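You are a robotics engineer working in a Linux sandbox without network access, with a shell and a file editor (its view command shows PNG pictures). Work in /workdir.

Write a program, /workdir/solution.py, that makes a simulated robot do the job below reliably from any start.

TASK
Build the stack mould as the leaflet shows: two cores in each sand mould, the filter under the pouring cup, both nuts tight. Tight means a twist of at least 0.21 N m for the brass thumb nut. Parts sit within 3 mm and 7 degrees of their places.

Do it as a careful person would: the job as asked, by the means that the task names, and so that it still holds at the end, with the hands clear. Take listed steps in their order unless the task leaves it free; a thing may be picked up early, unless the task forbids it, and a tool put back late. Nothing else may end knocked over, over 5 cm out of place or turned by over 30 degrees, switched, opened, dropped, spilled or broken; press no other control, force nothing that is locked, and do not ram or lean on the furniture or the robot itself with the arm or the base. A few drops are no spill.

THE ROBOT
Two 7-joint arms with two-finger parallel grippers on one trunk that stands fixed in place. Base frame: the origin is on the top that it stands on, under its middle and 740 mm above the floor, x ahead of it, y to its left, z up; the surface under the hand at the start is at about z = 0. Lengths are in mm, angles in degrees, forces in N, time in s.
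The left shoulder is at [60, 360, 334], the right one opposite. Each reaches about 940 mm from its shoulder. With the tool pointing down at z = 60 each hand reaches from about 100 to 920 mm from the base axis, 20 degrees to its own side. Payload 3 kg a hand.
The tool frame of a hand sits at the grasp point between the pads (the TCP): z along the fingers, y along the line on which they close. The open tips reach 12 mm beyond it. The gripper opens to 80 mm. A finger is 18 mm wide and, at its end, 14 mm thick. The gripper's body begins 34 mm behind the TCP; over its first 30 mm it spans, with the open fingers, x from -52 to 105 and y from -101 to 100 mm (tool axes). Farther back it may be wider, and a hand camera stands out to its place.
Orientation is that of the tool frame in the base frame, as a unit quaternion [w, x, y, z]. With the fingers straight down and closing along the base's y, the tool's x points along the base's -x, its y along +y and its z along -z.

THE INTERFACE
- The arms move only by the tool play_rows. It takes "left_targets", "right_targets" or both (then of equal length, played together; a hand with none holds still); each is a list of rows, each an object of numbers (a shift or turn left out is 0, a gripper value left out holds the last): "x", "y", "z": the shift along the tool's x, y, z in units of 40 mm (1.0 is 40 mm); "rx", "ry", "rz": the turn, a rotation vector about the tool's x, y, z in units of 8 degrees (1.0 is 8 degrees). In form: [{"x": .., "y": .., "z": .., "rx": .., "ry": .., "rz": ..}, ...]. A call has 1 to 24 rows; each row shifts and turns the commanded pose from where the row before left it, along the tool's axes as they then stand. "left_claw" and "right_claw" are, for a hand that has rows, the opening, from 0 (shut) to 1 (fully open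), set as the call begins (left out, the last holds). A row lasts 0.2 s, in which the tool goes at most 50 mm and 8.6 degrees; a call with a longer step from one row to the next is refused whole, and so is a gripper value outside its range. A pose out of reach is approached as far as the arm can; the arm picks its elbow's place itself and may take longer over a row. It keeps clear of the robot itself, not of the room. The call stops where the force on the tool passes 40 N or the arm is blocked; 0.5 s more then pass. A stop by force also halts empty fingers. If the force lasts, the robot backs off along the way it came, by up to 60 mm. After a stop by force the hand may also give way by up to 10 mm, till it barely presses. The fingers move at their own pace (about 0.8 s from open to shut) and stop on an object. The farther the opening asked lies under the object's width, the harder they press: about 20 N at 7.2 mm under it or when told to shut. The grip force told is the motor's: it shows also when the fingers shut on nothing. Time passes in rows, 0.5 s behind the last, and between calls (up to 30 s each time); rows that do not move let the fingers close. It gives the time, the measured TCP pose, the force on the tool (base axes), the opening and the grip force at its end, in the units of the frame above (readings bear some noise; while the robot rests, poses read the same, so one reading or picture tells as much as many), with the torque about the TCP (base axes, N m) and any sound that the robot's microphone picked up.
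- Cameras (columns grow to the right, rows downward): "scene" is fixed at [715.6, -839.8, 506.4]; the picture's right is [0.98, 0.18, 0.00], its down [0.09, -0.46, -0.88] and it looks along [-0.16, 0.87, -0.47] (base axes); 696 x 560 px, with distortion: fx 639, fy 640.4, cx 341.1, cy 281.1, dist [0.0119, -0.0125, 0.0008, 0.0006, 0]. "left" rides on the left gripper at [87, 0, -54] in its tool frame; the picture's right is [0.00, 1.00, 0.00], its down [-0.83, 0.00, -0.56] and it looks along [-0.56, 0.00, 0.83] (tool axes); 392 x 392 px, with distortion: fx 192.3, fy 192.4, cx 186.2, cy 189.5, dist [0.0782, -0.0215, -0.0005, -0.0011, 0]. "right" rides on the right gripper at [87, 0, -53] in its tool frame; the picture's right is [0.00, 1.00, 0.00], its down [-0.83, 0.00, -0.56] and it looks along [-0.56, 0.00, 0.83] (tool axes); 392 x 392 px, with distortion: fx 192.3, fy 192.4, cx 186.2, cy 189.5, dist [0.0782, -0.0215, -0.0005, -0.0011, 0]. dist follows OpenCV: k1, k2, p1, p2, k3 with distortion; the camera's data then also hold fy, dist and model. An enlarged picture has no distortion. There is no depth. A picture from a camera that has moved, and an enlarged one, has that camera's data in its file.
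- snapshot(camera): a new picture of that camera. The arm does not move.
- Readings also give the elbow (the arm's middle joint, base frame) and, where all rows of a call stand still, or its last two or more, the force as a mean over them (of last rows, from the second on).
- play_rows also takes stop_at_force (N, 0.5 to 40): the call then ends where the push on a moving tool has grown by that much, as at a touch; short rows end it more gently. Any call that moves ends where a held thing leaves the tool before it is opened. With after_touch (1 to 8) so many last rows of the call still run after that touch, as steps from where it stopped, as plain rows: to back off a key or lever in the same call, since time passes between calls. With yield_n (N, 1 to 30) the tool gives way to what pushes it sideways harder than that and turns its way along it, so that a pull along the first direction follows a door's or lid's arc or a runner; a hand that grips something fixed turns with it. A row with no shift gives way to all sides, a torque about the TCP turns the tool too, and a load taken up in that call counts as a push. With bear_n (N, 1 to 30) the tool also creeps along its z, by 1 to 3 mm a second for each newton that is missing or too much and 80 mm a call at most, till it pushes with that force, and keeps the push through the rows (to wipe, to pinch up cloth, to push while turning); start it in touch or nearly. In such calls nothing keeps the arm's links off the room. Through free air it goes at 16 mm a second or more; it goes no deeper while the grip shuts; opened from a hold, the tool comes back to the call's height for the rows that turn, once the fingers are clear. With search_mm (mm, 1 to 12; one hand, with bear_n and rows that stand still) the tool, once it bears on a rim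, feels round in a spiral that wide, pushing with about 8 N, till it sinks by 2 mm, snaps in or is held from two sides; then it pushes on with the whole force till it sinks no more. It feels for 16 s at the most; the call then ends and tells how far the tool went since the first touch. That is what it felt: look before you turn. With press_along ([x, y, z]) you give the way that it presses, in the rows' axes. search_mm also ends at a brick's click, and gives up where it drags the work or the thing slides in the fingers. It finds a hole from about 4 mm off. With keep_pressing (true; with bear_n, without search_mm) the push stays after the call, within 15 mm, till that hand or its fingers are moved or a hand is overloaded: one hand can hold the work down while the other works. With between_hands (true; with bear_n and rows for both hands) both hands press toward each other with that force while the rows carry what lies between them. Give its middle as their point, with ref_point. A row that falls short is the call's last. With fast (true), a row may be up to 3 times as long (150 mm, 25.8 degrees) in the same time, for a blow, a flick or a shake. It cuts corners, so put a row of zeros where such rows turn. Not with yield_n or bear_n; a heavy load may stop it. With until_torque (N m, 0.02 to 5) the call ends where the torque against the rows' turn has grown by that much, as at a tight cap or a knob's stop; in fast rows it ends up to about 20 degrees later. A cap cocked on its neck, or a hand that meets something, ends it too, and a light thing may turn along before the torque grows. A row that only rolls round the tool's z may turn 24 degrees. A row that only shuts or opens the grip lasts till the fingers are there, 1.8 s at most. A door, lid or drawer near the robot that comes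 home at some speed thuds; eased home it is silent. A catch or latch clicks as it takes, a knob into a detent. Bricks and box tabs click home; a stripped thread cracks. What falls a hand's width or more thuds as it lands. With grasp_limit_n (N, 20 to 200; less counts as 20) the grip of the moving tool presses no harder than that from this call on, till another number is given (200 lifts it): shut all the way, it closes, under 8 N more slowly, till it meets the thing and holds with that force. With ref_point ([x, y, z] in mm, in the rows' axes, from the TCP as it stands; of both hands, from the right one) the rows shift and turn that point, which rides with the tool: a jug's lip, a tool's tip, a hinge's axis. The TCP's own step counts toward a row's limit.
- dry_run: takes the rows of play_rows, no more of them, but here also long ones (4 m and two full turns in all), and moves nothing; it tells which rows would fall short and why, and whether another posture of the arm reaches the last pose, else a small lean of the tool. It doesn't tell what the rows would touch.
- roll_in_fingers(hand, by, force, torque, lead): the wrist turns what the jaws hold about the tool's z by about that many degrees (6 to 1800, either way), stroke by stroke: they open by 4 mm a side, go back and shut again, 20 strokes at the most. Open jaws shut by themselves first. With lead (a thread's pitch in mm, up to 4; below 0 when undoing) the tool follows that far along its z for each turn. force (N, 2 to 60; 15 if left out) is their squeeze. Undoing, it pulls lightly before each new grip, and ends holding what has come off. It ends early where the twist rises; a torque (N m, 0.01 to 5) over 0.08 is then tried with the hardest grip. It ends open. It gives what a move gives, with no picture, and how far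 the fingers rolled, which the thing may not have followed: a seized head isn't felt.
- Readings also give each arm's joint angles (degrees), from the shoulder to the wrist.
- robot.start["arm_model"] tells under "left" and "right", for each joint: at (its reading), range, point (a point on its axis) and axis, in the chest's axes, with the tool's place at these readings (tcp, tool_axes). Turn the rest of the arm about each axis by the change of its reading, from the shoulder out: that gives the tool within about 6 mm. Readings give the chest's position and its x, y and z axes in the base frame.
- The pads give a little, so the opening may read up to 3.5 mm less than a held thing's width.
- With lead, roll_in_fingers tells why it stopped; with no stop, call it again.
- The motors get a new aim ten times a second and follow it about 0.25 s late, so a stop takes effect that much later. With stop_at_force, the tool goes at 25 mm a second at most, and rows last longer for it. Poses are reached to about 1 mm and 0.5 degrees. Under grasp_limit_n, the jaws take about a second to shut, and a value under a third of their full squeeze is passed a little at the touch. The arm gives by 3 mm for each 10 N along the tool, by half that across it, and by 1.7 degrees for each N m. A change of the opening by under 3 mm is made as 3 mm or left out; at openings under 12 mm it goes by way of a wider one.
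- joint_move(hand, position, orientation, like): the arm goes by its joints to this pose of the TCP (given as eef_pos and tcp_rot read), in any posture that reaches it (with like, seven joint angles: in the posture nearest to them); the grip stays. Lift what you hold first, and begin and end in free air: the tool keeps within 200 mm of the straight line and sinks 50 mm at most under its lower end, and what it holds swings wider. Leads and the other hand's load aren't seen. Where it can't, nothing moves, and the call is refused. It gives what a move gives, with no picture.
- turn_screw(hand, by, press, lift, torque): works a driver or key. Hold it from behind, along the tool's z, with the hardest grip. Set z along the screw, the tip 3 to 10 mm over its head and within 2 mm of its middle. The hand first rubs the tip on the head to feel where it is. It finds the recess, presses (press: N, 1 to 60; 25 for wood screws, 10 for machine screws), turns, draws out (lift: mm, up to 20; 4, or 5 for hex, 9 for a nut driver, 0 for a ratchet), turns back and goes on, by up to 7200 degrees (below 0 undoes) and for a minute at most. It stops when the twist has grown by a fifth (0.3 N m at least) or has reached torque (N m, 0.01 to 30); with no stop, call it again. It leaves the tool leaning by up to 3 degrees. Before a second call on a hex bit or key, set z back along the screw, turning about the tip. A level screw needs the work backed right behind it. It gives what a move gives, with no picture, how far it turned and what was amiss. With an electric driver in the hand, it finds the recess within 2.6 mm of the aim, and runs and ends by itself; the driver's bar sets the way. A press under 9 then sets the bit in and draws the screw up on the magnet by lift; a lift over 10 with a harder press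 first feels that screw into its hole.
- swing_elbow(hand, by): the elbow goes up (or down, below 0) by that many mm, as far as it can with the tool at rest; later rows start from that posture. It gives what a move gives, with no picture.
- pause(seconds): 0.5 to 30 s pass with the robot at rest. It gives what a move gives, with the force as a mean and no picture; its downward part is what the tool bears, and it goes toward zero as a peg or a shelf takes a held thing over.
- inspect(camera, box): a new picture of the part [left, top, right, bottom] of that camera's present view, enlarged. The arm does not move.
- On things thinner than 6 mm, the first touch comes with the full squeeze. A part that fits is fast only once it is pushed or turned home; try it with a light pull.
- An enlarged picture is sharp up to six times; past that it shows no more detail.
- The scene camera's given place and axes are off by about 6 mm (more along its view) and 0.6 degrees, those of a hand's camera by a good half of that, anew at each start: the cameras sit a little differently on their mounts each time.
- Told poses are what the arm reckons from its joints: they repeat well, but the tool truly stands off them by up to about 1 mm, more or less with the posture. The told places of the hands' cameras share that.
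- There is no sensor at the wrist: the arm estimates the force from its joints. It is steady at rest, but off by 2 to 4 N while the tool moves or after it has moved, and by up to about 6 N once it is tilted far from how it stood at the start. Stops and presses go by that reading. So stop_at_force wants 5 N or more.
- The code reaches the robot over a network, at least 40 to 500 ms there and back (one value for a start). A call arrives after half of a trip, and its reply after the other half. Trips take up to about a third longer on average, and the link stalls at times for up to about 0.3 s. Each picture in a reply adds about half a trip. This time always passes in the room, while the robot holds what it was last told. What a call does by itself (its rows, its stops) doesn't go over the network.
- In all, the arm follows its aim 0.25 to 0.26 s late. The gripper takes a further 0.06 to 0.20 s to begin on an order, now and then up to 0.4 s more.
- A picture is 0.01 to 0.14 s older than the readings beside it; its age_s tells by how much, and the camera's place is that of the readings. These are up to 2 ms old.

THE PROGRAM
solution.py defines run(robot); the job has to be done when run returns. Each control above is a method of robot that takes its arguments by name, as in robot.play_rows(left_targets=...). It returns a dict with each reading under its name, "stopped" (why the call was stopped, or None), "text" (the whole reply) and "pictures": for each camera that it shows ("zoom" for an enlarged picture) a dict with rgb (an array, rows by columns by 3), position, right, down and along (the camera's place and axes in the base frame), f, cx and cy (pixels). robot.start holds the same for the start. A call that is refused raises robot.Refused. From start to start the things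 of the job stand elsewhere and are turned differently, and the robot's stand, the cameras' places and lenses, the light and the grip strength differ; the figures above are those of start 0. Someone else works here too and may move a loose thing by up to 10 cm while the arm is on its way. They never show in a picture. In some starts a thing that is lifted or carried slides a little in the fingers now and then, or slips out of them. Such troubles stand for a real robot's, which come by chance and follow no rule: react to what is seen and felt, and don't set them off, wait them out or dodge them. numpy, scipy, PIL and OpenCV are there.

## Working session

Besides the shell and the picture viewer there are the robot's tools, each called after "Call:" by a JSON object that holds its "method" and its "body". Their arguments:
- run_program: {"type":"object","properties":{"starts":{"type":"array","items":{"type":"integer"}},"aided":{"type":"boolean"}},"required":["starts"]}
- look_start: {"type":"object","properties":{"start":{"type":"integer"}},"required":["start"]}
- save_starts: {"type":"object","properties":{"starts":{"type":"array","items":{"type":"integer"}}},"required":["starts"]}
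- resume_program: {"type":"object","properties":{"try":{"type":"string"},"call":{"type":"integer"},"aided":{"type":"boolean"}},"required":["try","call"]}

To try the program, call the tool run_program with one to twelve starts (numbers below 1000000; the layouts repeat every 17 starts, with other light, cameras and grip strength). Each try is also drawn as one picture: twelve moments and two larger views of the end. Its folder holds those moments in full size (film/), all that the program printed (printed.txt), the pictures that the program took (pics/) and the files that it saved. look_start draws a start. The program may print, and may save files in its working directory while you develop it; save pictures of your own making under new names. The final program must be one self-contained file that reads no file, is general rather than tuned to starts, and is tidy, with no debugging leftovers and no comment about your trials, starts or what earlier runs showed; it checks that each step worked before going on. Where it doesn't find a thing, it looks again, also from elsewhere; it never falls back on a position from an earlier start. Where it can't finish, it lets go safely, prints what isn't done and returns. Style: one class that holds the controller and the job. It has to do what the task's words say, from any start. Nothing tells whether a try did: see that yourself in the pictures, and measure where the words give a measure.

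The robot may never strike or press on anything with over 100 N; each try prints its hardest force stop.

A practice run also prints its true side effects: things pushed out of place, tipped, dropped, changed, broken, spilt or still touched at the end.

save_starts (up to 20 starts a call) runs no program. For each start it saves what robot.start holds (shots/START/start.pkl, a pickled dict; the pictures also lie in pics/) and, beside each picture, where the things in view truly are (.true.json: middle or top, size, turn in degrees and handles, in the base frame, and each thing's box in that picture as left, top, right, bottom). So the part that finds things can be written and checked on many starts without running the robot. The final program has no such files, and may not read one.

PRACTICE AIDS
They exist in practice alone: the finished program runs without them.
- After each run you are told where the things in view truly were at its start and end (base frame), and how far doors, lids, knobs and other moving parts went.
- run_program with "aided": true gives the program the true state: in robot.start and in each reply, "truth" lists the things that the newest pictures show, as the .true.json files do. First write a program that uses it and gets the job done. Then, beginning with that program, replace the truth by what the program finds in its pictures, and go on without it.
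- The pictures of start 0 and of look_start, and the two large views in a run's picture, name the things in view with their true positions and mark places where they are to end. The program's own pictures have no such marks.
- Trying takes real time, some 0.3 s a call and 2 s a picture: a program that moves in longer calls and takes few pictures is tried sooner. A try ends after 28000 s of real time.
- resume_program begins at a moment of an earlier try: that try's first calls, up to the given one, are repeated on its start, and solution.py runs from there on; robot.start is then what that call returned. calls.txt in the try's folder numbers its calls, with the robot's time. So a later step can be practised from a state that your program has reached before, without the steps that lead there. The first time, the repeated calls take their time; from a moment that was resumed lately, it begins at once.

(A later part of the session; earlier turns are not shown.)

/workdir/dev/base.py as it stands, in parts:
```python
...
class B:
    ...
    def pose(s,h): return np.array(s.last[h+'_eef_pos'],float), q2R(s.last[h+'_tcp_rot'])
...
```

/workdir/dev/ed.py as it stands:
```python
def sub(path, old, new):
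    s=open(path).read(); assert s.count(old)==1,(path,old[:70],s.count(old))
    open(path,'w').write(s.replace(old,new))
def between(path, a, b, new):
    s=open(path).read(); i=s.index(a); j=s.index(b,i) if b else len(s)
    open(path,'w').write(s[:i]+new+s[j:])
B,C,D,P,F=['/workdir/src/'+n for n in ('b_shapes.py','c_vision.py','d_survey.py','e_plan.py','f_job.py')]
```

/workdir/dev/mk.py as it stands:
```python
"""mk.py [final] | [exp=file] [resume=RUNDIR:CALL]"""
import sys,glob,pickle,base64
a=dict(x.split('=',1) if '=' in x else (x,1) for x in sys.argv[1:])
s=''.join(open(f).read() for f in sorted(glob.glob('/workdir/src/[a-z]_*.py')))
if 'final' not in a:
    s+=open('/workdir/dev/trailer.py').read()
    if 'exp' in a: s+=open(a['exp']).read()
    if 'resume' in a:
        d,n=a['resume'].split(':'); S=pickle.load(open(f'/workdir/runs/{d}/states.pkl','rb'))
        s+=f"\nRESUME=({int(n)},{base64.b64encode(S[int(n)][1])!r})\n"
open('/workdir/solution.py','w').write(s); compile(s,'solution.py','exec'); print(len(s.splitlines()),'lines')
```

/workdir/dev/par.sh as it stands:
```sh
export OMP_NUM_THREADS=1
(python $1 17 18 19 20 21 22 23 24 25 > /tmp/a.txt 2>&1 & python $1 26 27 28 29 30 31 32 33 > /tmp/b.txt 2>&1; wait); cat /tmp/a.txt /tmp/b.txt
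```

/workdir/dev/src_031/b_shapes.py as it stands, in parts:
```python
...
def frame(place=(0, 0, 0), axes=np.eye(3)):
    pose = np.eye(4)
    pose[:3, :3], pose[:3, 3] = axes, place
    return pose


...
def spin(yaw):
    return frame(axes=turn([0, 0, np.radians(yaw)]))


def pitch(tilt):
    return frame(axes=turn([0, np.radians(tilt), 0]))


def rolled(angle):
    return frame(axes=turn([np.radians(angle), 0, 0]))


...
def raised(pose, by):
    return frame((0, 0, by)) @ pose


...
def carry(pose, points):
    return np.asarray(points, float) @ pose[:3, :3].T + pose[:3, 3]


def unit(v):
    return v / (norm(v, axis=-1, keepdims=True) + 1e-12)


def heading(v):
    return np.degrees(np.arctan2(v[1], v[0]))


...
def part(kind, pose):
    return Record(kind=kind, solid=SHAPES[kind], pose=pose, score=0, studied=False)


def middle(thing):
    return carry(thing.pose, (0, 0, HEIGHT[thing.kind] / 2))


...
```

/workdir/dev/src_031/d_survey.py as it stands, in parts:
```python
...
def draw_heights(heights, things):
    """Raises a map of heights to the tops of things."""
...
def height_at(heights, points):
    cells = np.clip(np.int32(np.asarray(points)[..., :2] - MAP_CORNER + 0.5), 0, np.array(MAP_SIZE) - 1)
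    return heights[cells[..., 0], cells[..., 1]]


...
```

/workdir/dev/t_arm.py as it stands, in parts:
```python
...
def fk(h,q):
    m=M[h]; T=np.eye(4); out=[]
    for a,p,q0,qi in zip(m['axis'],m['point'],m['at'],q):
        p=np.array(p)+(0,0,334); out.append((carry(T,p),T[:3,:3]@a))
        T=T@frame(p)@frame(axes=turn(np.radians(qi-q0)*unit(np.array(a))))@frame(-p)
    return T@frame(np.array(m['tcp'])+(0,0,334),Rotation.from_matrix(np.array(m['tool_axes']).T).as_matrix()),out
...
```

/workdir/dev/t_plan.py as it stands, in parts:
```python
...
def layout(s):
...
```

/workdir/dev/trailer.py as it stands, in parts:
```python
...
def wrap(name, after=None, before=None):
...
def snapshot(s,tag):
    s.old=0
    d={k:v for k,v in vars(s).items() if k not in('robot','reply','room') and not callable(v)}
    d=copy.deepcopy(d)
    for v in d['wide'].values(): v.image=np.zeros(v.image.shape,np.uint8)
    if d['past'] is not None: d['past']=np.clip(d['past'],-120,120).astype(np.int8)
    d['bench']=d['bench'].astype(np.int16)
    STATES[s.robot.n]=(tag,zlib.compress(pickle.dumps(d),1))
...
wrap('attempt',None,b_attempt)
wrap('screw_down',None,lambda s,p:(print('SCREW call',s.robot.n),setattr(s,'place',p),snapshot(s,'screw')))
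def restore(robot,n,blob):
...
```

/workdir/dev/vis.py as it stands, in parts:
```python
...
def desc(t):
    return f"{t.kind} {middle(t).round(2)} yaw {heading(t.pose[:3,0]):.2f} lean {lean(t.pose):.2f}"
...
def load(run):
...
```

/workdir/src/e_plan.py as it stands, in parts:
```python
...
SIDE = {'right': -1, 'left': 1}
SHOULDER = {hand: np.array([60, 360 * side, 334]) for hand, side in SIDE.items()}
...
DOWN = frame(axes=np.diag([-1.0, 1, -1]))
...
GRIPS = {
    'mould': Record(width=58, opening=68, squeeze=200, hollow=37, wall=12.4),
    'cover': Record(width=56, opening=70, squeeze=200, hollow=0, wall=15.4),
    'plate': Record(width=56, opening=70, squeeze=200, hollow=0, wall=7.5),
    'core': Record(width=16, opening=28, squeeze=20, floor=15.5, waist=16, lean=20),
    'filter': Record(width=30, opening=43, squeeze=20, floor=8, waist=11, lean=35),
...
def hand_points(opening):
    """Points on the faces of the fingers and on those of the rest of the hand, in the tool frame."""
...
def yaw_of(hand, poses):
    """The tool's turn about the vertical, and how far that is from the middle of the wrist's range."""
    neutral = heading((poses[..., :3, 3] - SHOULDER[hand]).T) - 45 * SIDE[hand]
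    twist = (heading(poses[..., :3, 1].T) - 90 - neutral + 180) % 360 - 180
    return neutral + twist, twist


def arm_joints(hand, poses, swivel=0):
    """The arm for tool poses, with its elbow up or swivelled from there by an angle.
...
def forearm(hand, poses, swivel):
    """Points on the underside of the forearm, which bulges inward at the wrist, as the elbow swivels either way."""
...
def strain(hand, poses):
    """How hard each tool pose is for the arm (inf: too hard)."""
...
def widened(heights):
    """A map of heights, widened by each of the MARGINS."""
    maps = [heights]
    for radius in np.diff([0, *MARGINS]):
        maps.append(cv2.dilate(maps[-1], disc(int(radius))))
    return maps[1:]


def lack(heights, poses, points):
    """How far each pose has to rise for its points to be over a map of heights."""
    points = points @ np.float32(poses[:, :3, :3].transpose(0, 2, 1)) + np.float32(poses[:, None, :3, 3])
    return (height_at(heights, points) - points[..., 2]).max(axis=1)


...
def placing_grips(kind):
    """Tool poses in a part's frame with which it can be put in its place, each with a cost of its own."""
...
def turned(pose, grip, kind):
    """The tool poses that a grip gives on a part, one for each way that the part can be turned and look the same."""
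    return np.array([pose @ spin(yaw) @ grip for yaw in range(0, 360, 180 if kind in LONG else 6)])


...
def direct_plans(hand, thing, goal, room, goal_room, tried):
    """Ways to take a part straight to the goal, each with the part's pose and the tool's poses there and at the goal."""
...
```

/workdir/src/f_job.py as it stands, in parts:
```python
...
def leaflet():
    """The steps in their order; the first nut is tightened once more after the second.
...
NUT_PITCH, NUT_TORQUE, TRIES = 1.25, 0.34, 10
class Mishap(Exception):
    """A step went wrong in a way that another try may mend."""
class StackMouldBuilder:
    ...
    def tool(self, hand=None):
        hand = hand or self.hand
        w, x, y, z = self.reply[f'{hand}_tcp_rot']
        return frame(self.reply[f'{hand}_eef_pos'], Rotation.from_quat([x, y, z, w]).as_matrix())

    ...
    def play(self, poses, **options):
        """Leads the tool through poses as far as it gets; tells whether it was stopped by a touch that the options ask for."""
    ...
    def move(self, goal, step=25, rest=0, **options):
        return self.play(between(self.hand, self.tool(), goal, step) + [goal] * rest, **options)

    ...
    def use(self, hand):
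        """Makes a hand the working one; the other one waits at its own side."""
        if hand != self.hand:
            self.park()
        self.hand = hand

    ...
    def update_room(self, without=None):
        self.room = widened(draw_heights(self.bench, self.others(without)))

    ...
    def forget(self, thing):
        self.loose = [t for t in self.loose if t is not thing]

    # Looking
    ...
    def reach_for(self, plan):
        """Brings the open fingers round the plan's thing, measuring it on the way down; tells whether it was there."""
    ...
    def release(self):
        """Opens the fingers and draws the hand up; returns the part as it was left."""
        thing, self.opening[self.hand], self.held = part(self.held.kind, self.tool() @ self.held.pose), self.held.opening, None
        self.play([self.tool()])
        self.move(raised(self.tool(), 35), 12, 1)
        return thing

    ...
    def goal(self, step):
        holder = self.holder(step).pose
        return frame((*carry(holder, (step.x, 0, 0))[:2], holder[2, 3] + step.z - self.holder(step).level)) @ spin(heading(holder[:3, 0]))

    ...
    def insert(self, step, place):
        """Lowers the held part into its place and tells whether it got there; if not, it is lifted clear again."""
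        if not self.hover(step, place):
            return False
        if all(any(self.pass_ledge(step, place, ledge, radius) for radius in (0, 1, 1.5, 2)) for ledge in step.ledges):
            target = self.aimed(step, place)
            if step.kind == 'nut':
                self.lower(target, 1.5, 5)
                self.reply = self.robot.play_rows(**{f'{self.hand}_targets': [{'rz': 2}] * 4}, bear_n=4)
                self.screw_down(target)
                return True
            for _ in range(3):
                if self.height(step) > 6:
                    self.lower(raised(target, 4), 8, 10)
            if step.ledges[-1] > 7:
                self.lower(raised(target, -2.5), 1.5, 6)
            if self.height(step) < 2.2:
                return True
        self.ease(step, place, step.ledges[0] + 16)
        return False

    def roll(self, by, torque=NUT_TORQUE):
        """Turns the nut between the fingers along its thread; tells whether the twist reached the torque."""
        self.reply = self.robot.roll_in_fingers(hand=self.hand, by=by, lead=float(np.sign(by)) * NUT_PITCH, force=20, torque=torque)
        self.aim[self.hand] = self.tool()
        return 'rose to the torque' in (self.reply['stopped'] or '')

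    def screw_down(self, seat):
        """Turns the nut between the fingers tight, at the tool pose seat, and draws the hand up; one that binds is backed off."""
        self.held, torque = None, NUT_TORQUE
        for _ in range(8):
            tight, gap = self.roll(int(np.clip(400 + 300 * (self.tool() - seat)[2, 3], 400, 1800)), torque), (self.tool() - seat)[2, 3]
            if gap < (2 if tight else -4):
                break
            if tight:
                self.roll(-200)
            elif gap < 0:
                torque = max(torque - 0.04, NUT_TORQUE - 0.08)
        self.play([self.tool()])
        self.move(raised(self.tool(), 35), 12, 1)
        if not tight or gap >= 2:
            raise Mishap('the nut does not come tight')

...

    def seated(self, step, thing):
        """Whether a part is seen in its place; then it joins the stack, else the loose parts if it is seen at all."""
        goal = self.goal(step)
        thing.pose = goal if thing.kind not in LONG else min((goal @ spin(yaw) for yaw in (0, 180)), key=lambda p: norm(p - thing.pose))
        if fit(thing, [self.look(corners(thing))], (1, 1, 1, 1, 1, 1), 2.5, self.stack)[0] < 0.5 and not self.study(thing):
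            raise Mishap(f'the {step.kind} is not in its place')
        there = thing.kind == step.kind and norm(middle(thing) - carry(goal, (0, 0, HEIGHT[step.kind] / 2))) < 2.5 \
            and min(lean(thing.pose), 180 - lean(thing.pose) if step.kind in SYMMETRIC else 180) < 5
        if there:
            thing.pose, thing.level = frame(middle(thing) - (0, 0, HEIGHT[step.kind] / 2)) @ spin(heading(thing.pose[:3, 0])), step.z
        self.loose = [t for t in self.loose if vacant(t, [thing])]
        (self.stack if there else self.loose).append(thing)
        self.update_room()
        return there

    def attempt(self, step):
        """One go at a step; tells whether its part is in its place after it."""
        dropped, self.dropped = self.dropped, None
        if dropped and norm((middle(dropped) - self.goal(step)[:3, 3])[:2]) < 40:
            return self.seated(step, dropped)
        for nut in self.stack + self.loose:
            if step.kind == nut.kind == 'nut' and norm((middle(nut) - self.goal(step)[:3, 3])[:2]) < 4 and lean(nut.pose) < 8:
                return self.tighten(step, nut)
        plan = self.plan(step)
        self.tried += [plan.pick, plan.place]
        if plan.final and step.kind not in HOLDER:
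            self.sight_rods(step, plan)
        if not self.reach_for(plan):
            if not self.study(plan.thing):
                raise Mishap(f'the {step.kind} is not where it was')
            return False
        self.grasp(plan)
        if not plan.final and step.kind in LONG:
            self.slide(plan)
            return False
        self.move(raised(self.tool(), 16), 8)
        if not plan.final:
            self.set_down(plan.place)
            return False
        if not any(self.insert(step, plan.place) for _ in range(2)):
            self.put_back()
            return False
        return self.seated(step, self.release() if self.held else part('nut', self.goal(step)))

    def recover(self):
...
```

```bash
cd /workdir; cat > /tmp/e3.py <<'E'
exec(open('dev/ed.py').read())
between(F,"    def screw_down(self","    def seated(self",'''    def screw_down(self, step, nut):
        """Turns the nut between the fingers down its rod, backing it off where it binds; tells whether it is tight in its place."""
        gap, torque, self.held = nut.pose[2, 3] - self.goal(step)[2, 3], NUT_TORQUE, None
        seat = self.tool()[2, 3] - gap
        for _ in range(8):
            tight = self.roll(int(np.clip(400 + 300 * gap, 400, 1800)), torque)
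            gap = self.tool()[2, 3] - seat
            if gap < (3.5 if tight else -4):
                break
            if tight:
                self.roll(-200)
            elif gap < -1:
                torque = max(torque - 0.04, NUT_TORQUE - 0.08)
        self.play([self.tool()])
        self.move(raised(self.tool(), 35), 12, 1)
        return self.seated(step, nut) and tight

    def tighten(self, step, nut):
        """Goes to a nut that is on its rod already and screws it down."""
        self.update_room(nut)
        plans = [plan for hand in SIDE for plan in direct_plans(hand, nut, nut.pose, self.room, self.room, self.tried)]
        if not plans:
            raise Mishap('the nut cannot be gripped')
        plan = min(plans, key=lambda plan: plan.cost)
        self.use(plan.hand)
        self.tried, plan.thing = self.tried + [plan.pick], nut
        if not self.reach_for(plan):
            raise Mishap('the nut is not where it was')
        self.forget(nut)
        return self.screw_down(step, nut)

''')
sub(F,'''                self.screw_down(target)
''','')
sub(F,'''        return self.seated(step, self.release() if self.held else part('nut', self.goal(step)))
''','''        if step.kind == 'nut':
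            return self.screw_down(step, part('nut', self.tool() @ self.held.pose))
        return self.seated(step, self.release())
''')
sub(F,'''        self.loose = [t for t in self.loose if t is not thing]
''','''        self.stack, self.loose = [[t for t in things if t is not thing] for things in (self.stack, self.loose)]
''')
sub(F,'"""Lowers the held part into its place and tells whether it got there; if not, it is lifted clear again."""','"""Lowers the held part into its place, a nut onto its thread; tells whether it got there, else lifts it clear again."""')
s=open('dev/trailer.py').read()
s=s.replace("wrap('screw_down',None,lambda s,p:(print('SCREW call',s.robot.n),setattr(s,'place',p),snapshot(s,'screw')))","wrap('screw_down',None,lambda s,st,p:(print('SCREW call',s.robot.n),snapshot(s,'screw')))")
open('dev/trailer.py','w').write(s)
E
python /tmp/e3.py; grep -n "screw_down" dev/trailer.py; python dev/mk.py; ls /tmp/sv*.pkl | wc -l; time sh dev/par.sh dev/t_plan.py 2>&1 | sed 's/  */ /g; s/\[ /[/g; s/\. / /g; s/\.\]/]/g' | grep -v "NONE [a-z]* \[\]" | cut -c1-130
```

```text
81:wrap('screw_down',None,lambda s,st,p:(print('SCREW call',s.robot.n),snapshot(s,'screw')))
1713 lines
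17
== 0
 1 mould lean 0 r c8.7 [473 234 41] tw 80 tilt 0 roll 12 -> [474 38 47] tw -10 tilt 0 roll 12
 4 mould lean 4 r c7.3 [473 -150 40] tw 108 tilt -0 roll 8 -> [474 38 75] tw -10 tilt 0 roll 12
 12 core lean 90 r STAGE c6.2 [709 -166 16] tw 120 tilt -22 roll 0 -> [643 -338 31] tw -17 tilt 54 roll 0
 17 collar lean 40 l STAGE c6.6 [587 461 24] tw -48 tilt 32 roll -6 -> [401 299 32] tw 55 tilt 44 roll 0
== 1
 9 core lean 0 r c7.2 [270 -318 30] tw -47 tilt 36 roll 0 -> [395 103 117] tw -130 tilt 36 roll -0
 10 NONE mould ['mould [123.38 -153.27 20.98] yaw 168.30 lean 1.02']
 11 core lean 90 r STAGE c6.1 [501 -214 16] tw 73 tilt -26 roll 0 -> [363 -218 31] tw -40 tilt 50 roll 0
 12 core lean 90 r STAGE c8.9 [215 -273 16] tw -30 tilt 42 roll 0 -> [363 -222 32] tw 80 tilt -34 roll -0
 19 nut lean 0 l STAGE c2.6 [865 236 26] tw -102 tilt 24 roll 0 -> [642 340 26] tw 47 tilt 24 roll -0
== 2
 1 mould lean 0 l c8.4 [473 -104 40] tw -87 tilt 0 roll -12 -> [446 99 46] tw 7 tilt -0 roll -12
 9 core lean 90 r STAGE c7.5 [698 -58 19] tw 107 tilt -22 roll 0 -> [645 -183 31] tw -92 tilt 54 roll -0
 10 NONE mould ['mould [464.89 281.38 23.77] yaw -0.06 lean 1.31']
 11 core lean 90 r STAGE c6.9 [707 -114 16] tw 116 tilt -22 roll 0 -> [643 -102 31] tw -99 tilt 54 roll 0
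== 3
 1 mould lean 0 r c8.0 [462 224 42] tw 82 tilt 0 roll 12 -> [459 49 47] tw 72 tilt 0 roll 12
 19 nut lean 5 l STAGE c2.5 [617 427 28] tw -20 tilt 15 roll 5 -> [441 340 26] tw 48 tilt 16 roll 0
 19 nut lean 0 l STAGE c1.6 [441 340 26] tw 42 tilt 8 roll 0 -> [521 260 26] tw 27 tilt 8 roll 0
 19 nut lean 0 l STAGE c1.4 [520 260 26] tw 33 tilt 4 roll 0 -> [520 260 26] tw 27 tilt 4 roll 0
 20 nut lean 0 l STAGE c1.4 [520 260 26] tw 33 tilt 4 roll 0 -> [520 260 26] tw 27 tilt 4 roll 0
 20 nut lean 0 l STAGE c1.4 [520 260 26] tw 33 tilt 4 roll 0 -> [520 260 26] tw 27 tilt 4 roll 0
 20 nut lean 0 l STAGE c1.4 [520 260 26] tw 33 tilt 4 roll 0 -> [520 260 26] tw 27 tilt 4 roll 0
== 4
 10 mould lean 3 r c7.1 [426 -292 39] tw -44 tilt -0 roll -15 -> [529 86 131] tw -59 tilt -0 roll -12
 12 core lean 90 r STAGE c6.7 [700 -206 18] tw 119 tilt -26 roll 6 -> [645 -222 32] tw -88 tilt 50 roll 0
 19 nut lean 37 l STAGE c5.4 [638 512 26] tw -57 tilt 27 roll 1 -> [441 380 31] tw 42 tilt 44 roll 0
 19 nut lean 0 l STAGE c1.6 [438 380 26] tw 42 tilt 8 roll 0 -> [481 420 26] tw 37 tilt 8 roll 0
 19 nut lean 0 l STAGE c1.5 [481 420 26] tw 37 tilt 8 roll 0 -> [521 380 26] tw 43 tilt 8 roll 0
 20 nut lean 0 l STAGE c1.5 [520 380 26] tw 31 tilt 4 roll 0 -> [520 380 26] tw 43 tilt 4 roll 0
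 20 nut lean 0 l STAGE c1.5 [520 380 26] tw 31 tilt 4 roll 0 -> [520 380 26] tw 43 tilt 4 roll 0
 20 nut lean 0 l STAGE c1.5 [520 380 26] tw 31 tilt 4 roll 0 -> [520 380 26] tw 43 tilt 4 roll 0
== 5
 9 core lean 0 r c12.2 [207 -280 30] tw -59 tilt 36 roll 0 -> [459 71 117] tw -52 tilt 36 roll -0
 10 mould lean 2 l c11.7 [211 -168 36] tw -106 tilt -2 roll -12 -> [481 53 130] tw 43 tilt -0 roll -12
 12 core lean 90 r STAGE c6.4 [414 -313 16] tw 75 tilt -26 roll 0 -> [403 -218 31] tw -37 tilt 50 roll -0
 17 NONE collar ['collar [816.25 338.33 10.85] yaw -16.61 lean 45.47']
 19 nut lean 0 l STAGE c2.2 [860 227 26] tw 72 tilt -16 roll 0 -> [721 220 27] tw 27 tilt -8 roll -0
== 6
 4 mould lean 0 l c8.2 [473 231 42] tw -118 tilt -0 roll -12 -> [503 33 75] tw -5 tilt 0 roll -12
 12 core lean 90 l STAGE c7.4 [663 -82 18] tw -10 tilt -26 roll -6 -> [642 215 32] tw -1 tilt 50 roll 0
== 7
== 8
 12 core lean 90 r STAGE c6.3 [720 -280 16] tw 128 tilt -22 roll 0 -> [643 -262 31] tw -85 tilt 54 roll 0
 18 nut lean 12 l STAGE c2.1 [644 402 28] tw 119 tilt 4 roll 1 -> [561 420 26] tw 38 tilt 16 roll -0
 19 nut lean 40 l STAGE c6.7 [648 511 25] tw -52 tilt 24 roll -3 -> [442 380 32] tw 42 tilt 44 roll -0
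 19 nut lean 0 l STAGE c1.6 [438 380 26] tw 42 tilt 8 roll 0 -> [561 420 26] tw 38 tilt 8 roll 0
== 9
 6 core lean 0 r c9.4 [272 -276 40] tw -90 tilt 36 roll 0 -> [431 141 89] tw -44 tilt 36 roll -0
 7 mould lean 3 l c8.8 [272 -114 39] tw -114 tilt 0 roll 9 -> [455 126 102] tw 52 tilt -0 roll 12
 9 core lean 0 r c7.8 [255 -329 30] tw -64 tilt 36 roll 0 -> [432 139 117] tw -98 tilt 36 roll -0
 10 mould lean 1 l c11.7 [207 -179 37] tw -106 tilt -1 roll -11 -> [470 119 131] tw -128 tilt 0 roll -12
 11 core lean 90 r STAGE c5.9 [402 -316 16] tw 95 tilt -26 roll 0 -> [403 -98 31] tw -52 tilt 50 roll -0
 12 core lean 90 r STAGE c9.5 [179 -249 16] tw -42 tilt 42 roll -0 -> [443 -140 32] tw 105 tilt -34 roll -0
 17 collar lean 0 l STAGE c8.3 [791 364 21] tw -87 tilt 36 roll 0 -> [636 300 32] tw 51 tilt 28 roll -0
 19 nut lean 0 l STAGE c3.5 [888 214 26] tw -101 tilt 28 roll -0 -> [640 340 27] tw 47 tilt 20 roll 0
== 10
 10 NONE mould ['mould [464.94 281 22.19] yaw -0.05 lean 1.12']
 12 core lean 90 r STAGE c6.2 [720 -255 16] tw 125 tilt -22 roll 0 -> [643 -262 31] tw -85 tilt 54 roll 0
 19 nut lean 0 l STAGE c2.5 [661 499 26] tw -22 tilt 28 roll -0 -> [480 380 27] tw 42 tilt 20 roll 0
 19 nut lean 0 l STAGE c1.5 [480 380 26] tw 42 tilt 8 roll 0 -> [481 380 26] tw 42 tilt 8 roll 0
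 19 nut lean 0 l STAGE c1.5 [481 380 26] tw 36 tilt 8 roll 0 -> [481 380 26] tw 42 tilt 8 roll 0
 20 nut lean 0 l STAGE c1.5 [481 380 26] tw 36 tilt 8 roll 0 -> [481 420 26] tw 37 tilt 8 roll 0
 20 nut lean 0 l STAGE c1.5 [481 420 26] tw 37 tilt 8 roll 0 -> [481 420 26] tw 37 tilt 8 roll 0
 20 nut lean 0 l STAGE c1.5 [481 420 26] tw 37 tilt 8 roll 0 -> [521 380 26] tw 43 tilt 8 roll 0
== 11
 4 mould lean 3 l c9.1 [473 -138 39] tw -85 tilt -0 roll 9 -> [491 203 75] tw 61 tilt 0 roll 12
 7 mould lean 6 r c7.5 [437 -289 39] tw 28 tilt -6 roll 12 -> [507 205 102] tw 79 tilt -0 roll 12
 10 NONE mould ['mould [464.91 332.11 23.64] yaw 0.06 lean 0.68']
 11 core lean 90 r STAGE c7.2 [628 17 19] tw 13 tilt -22 roll 6 -> [485 -137 31] tw -43 tilt 54 roll -0
 19 nut lean 0 l STAGE c2.6 [643 547 26] tw -27 tilt 28 roll -0 -> [480 460 27] tw 32 tilt 20 roll 0
 19 nut lean 0 l STAGE c1.5 [479 460 26] tw 38 tilt 4 roll 0 -> [480 460 26] tw 32 tilt 4 roll 0
 19 nut lean 0 l STAGE c1.5 [480 460 26] tw 32 tilt 4 roll 0 -> [480 460 26] tw 32 tilt 4 roll 0
 20 nut lean 0 l STAGE c1.5 [480 460 26] tw 32 tilt 4 roll 0 -> [560 460 26] tw 34 tilt 4 roll 0
== 12
 10 mould lean 5 r c7.0 [457 -276 40] tw -57 tilt 0 roll -17 -> [397 124 130] tw -103 tilt -0 roll -12
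== 13
 10 mould lean 5 l c7.0 [260 -168 36] tw 10 tilt 4 roll -15 -> [522 132 131] tw 40 tilt 0 roll -12
 11 core lean 90 r STAGE c6.5 [572 -139 16] tw -113 tilt 46 roll -0 -> [523 -102 33] tw 76 tilt -30 roll -0
 19 NONE nut ['nut [938.96 275.67 17.29] yaw -0.00 lean 0.00']
== 14
 7 mould lean 3 l c8.5 [272 -115 40] tw -114 tilt 0 roll 9 -> [501 29 102] tw 11 tilt -0 roll 12
 10 mould lean 1 l c11.4 [207 -179 37] tw -106 tilt -1 roll -12 -> [505 30 131] tw 10 tilt -0 roll -12
 19 nut lean 0 l STAGE c2.9 [864 260 26] tw 82 tilt -20 roll -0 -> [720 260 27] tw -6 tilt -12 roll -0
== 15
 4 mould lean 0 l c9.8 [436 -183 40] tw -74 tilt 0 roll -12 -> [542 48 75] tw -90 tilt 0 roll -12
 10 NONE mould ['mould [403.35 -328.4 24.06] yaw 14.84 lean 10.51']
 12 core lean 90 r STAGE c7.5 [712 -80 16] tw 110 tilt -22 roll 0 -> [643 -102 31] tw -99 tilt 54 roll 0
 17 collar lean 43 l STAGE c8.3 [474 511 23] tw -61 tilt 29 roll -8 -> [521 379 32] tw 43 tilt 44 roll 0
== 16
 11 core lean 90 r STAGE c7.8 [584 -349 19] tw 46 tilt -22 roll 0 -> [645 -303 31] tw -81 tilt 54 roll 0
 12 core lean 90 r STAGE c6.0 [627 -369 16] tw 60 tilt -26 roll 0 -> [523 -420 21] tw -38 tilt 50 roll -0
real	5m20.569s
user	9m37.936s
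sys	0m2.905s
```

```bash
cd /workdir; cat > /tmp/t.py <<'E'
import sys
a=sys.argv; sys.argv=['x']; __name__='x'
exec(open('/workdir/dev/t_plan.py').read())
def why(h,poses,opening,room):
    st=strain(h,poses); f,b=hand_points(opening); arm=forearm(h,poses,25)
    la=(height_at(room[3],arm)-arm[...,2]).max(axis=1)+3; lb=lack(room[1],poses,b)+3; lf=lack(room[0],poses,f)+0.5
    e,w,o,u=arm_joints(h,poses)
    i=np.argmin(np.maximum(np.maximum(la,lb),lf)+np.where(np.isfinite(st),0,500))
    return f'{h[0]} fin{np.isfinite(st).sum()}/{len(st)} best st{st[i]:.1f} arm{la[i]:.0f} body{lb[i]:.0f} fing{lf[i]:.0f} near{norm((w[i]-SHOULDER[h])[:2]):.0f} pole{norm(w[i,:2]):.0f} span{norm(w[i]-SHOULDER[h]):.0f}'
for s,n in ((3,18),(11,18),(2,9),(10,9),(11,9),(15,9),(1,9)):
    past,bench,F=layout(s); base=F[0]; L=leaflet(); step=L[n]
    done=[base]+[part(t.kind,base.pose@frame((t.x,0,t.z))) for t in L[:n]]
    goal=base.pose@frame((step.x,0,step.z)); print('==',s,step.kind,goal[:3,3].round(),round(heading(goal[:3,0])))
    room=widened(draw_heights(bench,done)) if step.kind!='mould' else widened(bench)
    for h in SIDE: print('  place',why(h,np.vstack([turned(goal,g,step.kind) for g,_ in placing_grips(step.kind)]),GRIPS[step.kind].opening,room))
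    if step.kind=='mould':
        for t in [t for t in F if t.kind=='mould']:
            room=widened(draw_heights(bench,done+[f for f in F if f.kind not in('mould','core','base')]))
            for h in SIDE: print('  pick',middle(t).round(),why(h,np.vstack([turned(t.pose,g,step.kind) for g,_ in placing_grips(step.kind)]),68,room))
E
python /tmp/t.py | grep -v "fin0/"
```

```text
== 3 nut [380.  73. 173.] 162
  place r fin50/60 best st0.5 arm-124 body-25 fing-14 near450 pole327 span454
  place l fin50/60 best st0.4 arm-138 body-25 fing-14 near342 pole341 span347
== 11 nut [424. 209. 173.] 176
  place r fin50/60 best st3.1 arm-151 body-25 fing-14 near588 pole400 span591
  place l fin50/60 best st0.6 arm-179 body-25 fing-14 near306 pole420 span312
== 2 mould [447.  91. 101.] 108
  place r fin2/4 best st0.5 arm-224 body-140 fing-108 near543 pole430 span543
  place l fin2/4 best st0.1 arm-235 body-140 fing-108 near408 pole431 span408
  pick [ 465. -190.   24.] r fin2/4 best st0.4 arm-142 body-40 fing-8 near370 pole452 span378
  pick [ 465. -190.   24.] l fin4/4 best st2.8 arm-101 body-40 fing-8 near560 pole401 span569
  pick [ 465. -102.   25.] r fin2/4 best st0.4 arm-167 body115 fing-8 near429 pole436 span436
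  pick [ 465. -102.   25.] l fin4/4 best st0.9 arm-141 body-40 fing-8 near567 pole432 span572
  pick [ 429. -333.   24.] r fin1/4 best st0.4 arm-177 body-39 fing-13 near322 pole517 span331
  pick [465. 281.  24.] l fin2/4 best st0.9 arm31 body50 fing-8 near351 pole504 span361
== 10 mould [436.  94. 101.] 91
  place r fin2/4 best st0.6 arm-220 body-140 fing-108 near527 pole416 span527
  place l fin1/4 best st0.0 arm-214 body-140 fing-108 near407 pole426 span407
  pick [ 465. -190.   24.] r fin2/4 best st0.4 arm-154 body-40 fing-8 near370 pole452 span378
  pick [ 465. -190.   24.] l fin4/4 best st2.8 arm-130 body-40 fing-8 near560 pole402 span570
  pick [ 467. -334.   24.] r fin2/4 best st0.4 arm-175 body-43 fing-10 near356 pole531 span363
  pick [ 465. -103.   27.] r fin2/4 best st0.4 arm-93 body109 fing-9 near431 pole437 span437
  pick [ 465. -103.   27.] l fin4/4 best st1.1 arm-147 body-43 fing-11 near556 pole417 span561
  pick [465. 281.  22.] l fin2/4 best st0.9 arm24 body125 fing-6 near353 pole504 span362
== 11 mould [499. 204. 101.] 176
  place r fin4/4 best st3.1 arm-215 body-130 fing-108 near670 pole494 span670
  place l fin4/4 best st1.3 arm-252 body-130 fing-108 near381 pole487 span381
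  pick [465. -52.  23.] r fin2/4 best st0.3 arm-67 body-48 fing-6 near446 pole413 span453
  pick [465. -52.  23.] l fin3/4 best st0.8 arm-104 body-48 fing-6 near472 pole392 span483
  pick [465. 332.  24.] l fin2/4 best st1.2 arm36 body54 fing-6 near347 pole530 span356
  pick [ 465. -139.   23.] r fin2/4 best st0.3 arm-35 body-43 fing-9 near388 pole433 span396
  pick [ 465. -139.   23.] l fin4/4 best st1.6 arm-36 body-43 fing-9 near527 pole392 span536
  pick [ 436. -280.   24.] r fin1/4 best st0.2 arm-182 body-45 fing-15 near339 pole496 span347
== 15 mould [534.  48. 101.] 12
  place r fin4/4 best st0.3 arm-250 body-130 fing-108 near512 pole456 span512
  place l fin4/4 best st0.3 arm-257 body-130 fing-108 near509 pole476 span509
  pick [ 403. -328.   24.] r fin1/4 best st1.1 arm-169 body-28 fing-8 near295 pole497 span304
  pick [ 428. -182.   24.] r fin2/4 best st0.7 arm-121 body-39 fing-8 near354 pole433 span363
  pick [ 428. -182.   24.] l fin4/4 best st2.5 arm-92 body-39 fing-8 near537 pole375 span547
  pick [ 465. -102.   25.] r fin2/4 best st0.4 arm-167 body51 fing-8 near427 pole436 span434
  pick [ 465. -102.   25.] l fin4/4 best st0.9 arm-165 body-39 fing-8 near568 pole432 span573
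  pick [464. 281.  22.] l fin2/4 best st0.5 arm-159 body-47 fing-7 near337 pole494 span347
== 1 mould [414.  74. 101.] 125
  place r fin2/4 best st0.3 arm-279 body-140 fing-108 near516 pole398 span516
  place l fin2/4 best st0.2 arm-116 body-130 fing-108 near355 pole358 span355
  pick [309. -14.  25.] r fin2/4 best st0.2 arm-178 body52 fing-10 near383 pole296 span389
  pick [309. -14.  25.] l fin3/4 best st1.5 arm-142 body-40 fing-8 near386 pole276 span394
  pick [ 265. -110.   24.] r fin2/4 best st0.5 arm-173 body-44 fing-9 near271 pole282 span282
  pick [ 265. -110.   24.] l fin4/4 best st4.6 arm-162 body-44 fing-9 near427 pole232 span436
  pick [599. 225.  26.] r fin2/4 best st4.7 arm-36 body-50 fing-9 near662 pole520 span671
  pick [599. 225.  26.] l fin2/4 best st0.3 arm-77 body-50 fing-9 near448 pole559 span457
```

```bash
cd /workdir; cat > /tmp/t.py <<'E'
import sys
a=sys.argv; sys.argv=['x']; __name__='x'
exec(open('/workdir/dev/t_plan.py').read())
np.set_printoptions(suppress=True,precision=0)
for s,h,y in ((2,'left',281),(10,'left',281),(11,'left',332),(15,'right',-328),(1,'right',-153),(1,'left',-153)):
    past,bench,F=layout(s); base=F[0]
    t=min([t for t in F if t.kind=='mould'],key=lambda t:abs(middle(t)[1]-y))
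    if s==1: t=part('mould',frame((123.4,-153.3,7))@spin(168.3))
    room=widened(draw_heights(bench,[f for f in F if f.kind!='mould']))
    print('==',s,middle(t),'rods',carry(base.pose,[(-75,0,194),(75,0,194)]).ravel())
    for p in np.vstack([turned(t.pose,g,'mould') for g,_ in placing_grips('mould')]):
        P=p[None]; f,b=hand_points(68); e,w,o,u=arm_joints(h,P); out=[]
        for sw in (0,12,25):
            arm=forearm(h,P,sw); d=(height_at(room[3],arm)-arm[...,2])[0]; out.append(round(d.max()))
        print(f'  {h[0]} tw{yaw_of(h,p)[1]:.0f} st{strain(h,P)[0]:.1f} body{lack(room[1],P,b)[0]:.0f} fing{lack(room[0],P,f)[0]:.0f} arm',out,arm[0,d.argmax()],'wrist',w[0],f'near{norm((w[0]-SHOULDER[h])[:2]):.0f} pole{norm(w[0,:2]):.0f}')
past,bench,F=layout(3); print([desc(t) for t in F if t.kind in('nut','cup','collar','filter')])
E
python /tmp/t.py; grep -h "PLAN.*mould" runs/031_start5[23]/printed.txt runs/031_start6[126]/printed.txt | sed 's/  */ /g; s/\[ /[/g; s/ s0.[0-9]*//' | cut -c1-170 | grep -E "(28[0-9]|33[0-9])\.[0-9 ]* 2|\[1[0-9][0-9]\.|-32[0-9]"
```

```text
== 2 [465. 281.  24.] rods [470.  20. 194. 423. 162. 194.]
  l tw56 st0.5 body112 fing-9 arm [-117, -117, 19] [421. 153. 175.] wrist [392. 301. 254.] near337 pole494
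  l tw-125 stinf body-14 fing-7 arm [-54, -54, -54] [415. 166. 248.] wrist [396. 288. 251.] near344 pole490
  l tw56 stinf body-14 fing-6 arm [-36, -36, -36] [422. 170. 230.] wrist [381. 287. 251.] near329 pole477
  l tw-124 st0.9 body-24 fing-9 arm [-148, -19, 28] [416. 158. 166.] wrist [406. 299. 253.] near351 pole504
== 10 [465. 281.  22.] rods [437.  19. 194. 435. 169. 194.]
  l tw56 st0.5 body142 fing-7 arm [-78, -78, 7] [428. 173. 187.] wrist [393. 300. 252.] near338 pole494
  l tw-124 stinf body-13 fing-5 arm [-35, -35, -35] [437. 170. 229.] wrist [397. 287. 249.] near345 pole490
  l tw56 stinf body-13 fing-5 arm [-35, -35, -35] [443. 173. 229.] wrist [381. 286. 250.] near330 pole477
  l tw-124 st0.9 body122 fing-7 arm [-111, -37, 21] [428. 172. 173.] wrist [407. 298. 252.] near353 pole504
== 11 [465. 332.  24.] rods [574. 199. 194. 424. 209. 194.]
  l tw49 st0.6 body109 fing-7 arm [-172, -163, 25] [420. 211. 169.] wrist [392. 342. 254.] near332 pole520
  l tw-131 stinf body-17 fing-8 arm [-34, -34, -34] [421. 216. 228.] wrist [399. 328. 251.] near340 pole517
  l tw49 stinf body-18 fing-8 arm [-34, -34, -34] [428. 211. 228.] wrist [384. 327. 252.] near326 pole504
  l tw-131 st1.2 body-33 fing-7 arm [-168, -16, 33] [424. 198. 161.] wrist [406. 340. 254.] near347 pole530
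== 15 [ 403. -328.   24.] rods [460.  32. 194. 607.  63. 194.]
  r tw-33 st1.1 body-31 fing-9 arm [-189, -186, -172] [ 344. -412.  172.] wrist [ 355. -348.  259.] near295 pole497
  r tw144 stinf body-60 fing-16 arm [-127, -127, -127] [ 258. -224.  221.] wrist [ 311. -320.  242.] near254 pole446
  r tw-35 stinf body-59 fing-15 arm [-86, -86, -86] [ 247. -228.  203.] wrist [ 296. -333.  241.] near237 pole445
  r tw146 stinf body-31 fing-10 arm [-189, -186, -173] [ 359. -408.  173.] wrist [ 368. -346.  260.] near308 pole505
== 1 [ 123. -153.   21.] rods [457.  13. 194. 371. 135. 194.]
  r tw52 stinf body-39 fing-5 arm [-180, -151, -166] [  68. -266.  244.] wrist [ 125. -196.  257.] near177 pole232
  r tw-132 stinf body-32 fing-15 arm [-180, -156, -137] [ 123. -317.  203.] wrist [ 119. -110.  257.] near256 pole163
  r tw53 stinf body-49 fing-15 arm [-180, -152, -139] [ 130. -326.  201.] wrist [ 128. -113.  257.] near256 pole171
  r tw-132 stinf body-43 fing-5 arm [-183, -132, -147] [  58. -265.  245.] wrist [ 108. -192.  257.] near175 pole221
== 1 [ 123. -153.   21.] rods [457.  13. 194. 371. 135. 194.]
  l tw-65 stinf body-39 fing-5 arm [-165, -157, -154] [168. -56. 164.] wrist [116. -28. 223.] near392 pole119
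  l tw117 stinf body-32 fing-15 arm [-180, -179, -180] [ 106. -134.  190.] wrist [ 105. -109.  257.] near472 pole152
  l tw-65 stinf body-49 fing-15 arm [-180, -179, -180] [ 120. -137.  190.] wrist [ 119. -113.  257.] near476 pole164
  l tw117 stinf body-43 fing-5 arm [-165, -162, -155] [ 96.   6. 155.] wrist [109. -23. 222.] near386 pole112
['filter [585. 216.  22.] yaw 5.20 lean 2.03', 'collar [575. 360.  16.] yaw 0.00 lean 0.00', 'collar [563. 430.  16.] yaw 0.00 lean 0.00', 'nut [617. 428.  19.] yaw 1.79 lean 4.86', 'nut [630. 363.  19.] yaw -1.73 lean 3.37', 'cup [652. 298.  36.] yaw 0.00 lean 0.00']
 PLAN 0.1s mould [465. 281.5 24.2] yaw -0.2 lean 1.9 left final True w58 c4.1 [456.9 282.9 39.7] tw 56 tilt -0 roll -10 -> [451.7 107.5 46.5] tw 11 tilt 0 roll -12
 PLAN 0.1s mould [428.1 -333. 24.3] yaw 48.5 lean 5.7 right final True w58 c4.3 [421.4 -339.3 39.2] tw -0 tilt -5 roll -9 -> [455.4 90.6 131.7] tw 20 tilt 0 roll -12
 PLAN 0.2s mould [465. 283.3 25.9] yaw -0.1 lean 0.9 left final True w58 c7.6 [457.2 285.4 41.5] tw 56 tilt 0 roll -13 -> [440.1 101.5 46.5] tw -12 tilt 0 roll -12
 PLAN 0.1s mould [468. -332.5 22. ] yaw 121.7 lean 5.8 right final True w58 c3.9 [473.7 -339.9 36.8] tw 75 tilt -5 roll 9 -> [439.6 85.8 131. ] tw -5 tilt 0 roll 12
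 PLAN 0.2s mould [464.9 333.6 23.4] yaw 0.3 lean 1.0 left final True w58 c4.1 [456.8 335.1 38.9] tw 49 tilt -0 roll -11 -> [491.5 207.9 46.5] tw 61 tilt 0 roll -12
 PLAN 0.3s mould [466.2 280.2 24.9] yaw -0.2 lean 3.1 left final True w58 c3.6 [458.2 279.3 40.5] tw 56 tilt 0 roll 9 -> [527.5 42.5 46.5] tw 91 tilt 0 roll 12
 PLAN 0.1s mould [403.4 -329. 23.9] yaw 14.8 lean 10.9 right final True w58 c3.2 [395. -332.2 39. ] tw -35 tilt -4 roll -2 -> [526. 46.8 130.9] tw -74 tilt 0 roll -12
```

```bash
cd /workdir; cat > /tmp/t.py <<'E'
import sys; sys.path.insert(0,'dev')
from t_arm import *
np.set_printoptions(suppress=True,precision=0)
def rep(h,T,tag=''):
    e,w,o,u=[x[0] for x in arm_joints(h,T[None])]; al=T[:3,2]; out=w-SHOULDER[h]
    ask=np.degrees(np.arccos(np.cross(al,o)@unit(np.cross(e-w,out))))
    def res(x):
        F=fk(h,[x[0],x[1],0,*x[2:]])[0]; return np.r_[F[:3,3]-T[:3,3],200*Rotation.from_matrix(F[:3,:3]@T[:3,:3].T).as_rotvec()]
    r=min((least_squares(res,[-SIDE[h]*heading(out),0,130,q5,40,q7]) for q5 in (0,) for q7 in (-120,0,90)),key=lambda r:r.cost+abs(r.x[3])*1e-3)
    print(tag,T[:3,3],f'ax{al.round(2).tolist()} st{strain(h,T[None])[0]:.1f} near{norm(out[:2]):.0f} span{norm(out):.0f} pole{norm(w[:2]):.0f} askew{ask:.0f} q6 {np.degrees(np.arccos(-u@al)):.0f} | exact',r.x,round(r.cost,1))
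for y,roll in ((283,12),(283,-12)): rep('left',frame((457,y,40))@rolled(roll)@DOWN)
rep('right',frame((395,-332,39))@spin(15)@pitch(-4)@rolled(-2)@DOWN); rep('right',frame((395,-332,39))@spin(15)@pitch(4)@rolled(22)@DOWN)
for run,ns in (('56',(76,82)),('65',(51,57,63))):
    V,L=pickle.load(open(f'runs/031_start{run}/views.pkl','rb'))
    for v in V:
        if v['n'] in ns: rep(v['hand'],v['tool'],run)
E
python /tmp/t.py;  grep -E "STEP|PLAN|Trying" runs/031_start52/printed.txt | sed 's/  */ /g; s/\[ /[/g; s/ s0.[0-9]*//' | grep -A7 "STEP 10" | cut -c1-180 | head -24
```

```text
 [457. 283.  40.] ax[0.0, 0.21, -0.98] st0.6 near340 span349 pole496 askew36 q6 19 | exact [ 10.  17. 149. -38.  19.  47.] 0.0
 [457. 283.  40.] ax[0.0, -0.21, -0.98] stinf near328 span338 pole475 askew43 q6 14 | exact [ 15.  17. 150.  52.  15. -36.] 0.0
 [ 395. -332.   39.] ax[0.08, -0.02, -1.0] stinf near233 span252 pole447 askew2 q6 5 | exact [ 13.  14. 166.  28.  -4. -30.] 0.0
 [ 395. -332.   39.] ax[-0.16, 0.35, -0.92] st0.7 near305 span314 pole506 askew46 q6 28 | exact [  2.  13. 156.  48.  28. -58.] 0.0
56 [ 210. -129.  126.] ax[-0.08, 0.04, -1.0] stinf near192 span192 pole260 askew12 q6 24 | exact [ 57. -20. 178.  13.  24.  69.] 0.0
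56 [229. -90. 131.] ax[0.57, 0.42, -0.71] stinf near221 span221 pole248 askew138 q6 26 | exact [ 82.  19. 181.  36. -60. 196.] 0.0
65 [250. -44. 133.] ax[-0.08, 0.03, -1.0] st2.7 near284 span285 pole239 askew11 q6 25 | exact [ 59.  -6. 161.  11.  25.  73.] 0.0
65 [202. -19. 134.] ax[0.07, 0.05, -1.0] stinf near267 span267 pole199 askew7 q6 18 | exact [ 67.  -7. 164.  -8.  18. 218.] 0.0
65 [ 132. -177.   90.] ax[0.56, -0.43, -0.71] stinf near220 span223 pole150 askew43 q6 53 | exact [ 92.  -4. 172. -43.  53. -12.] 0.0
```

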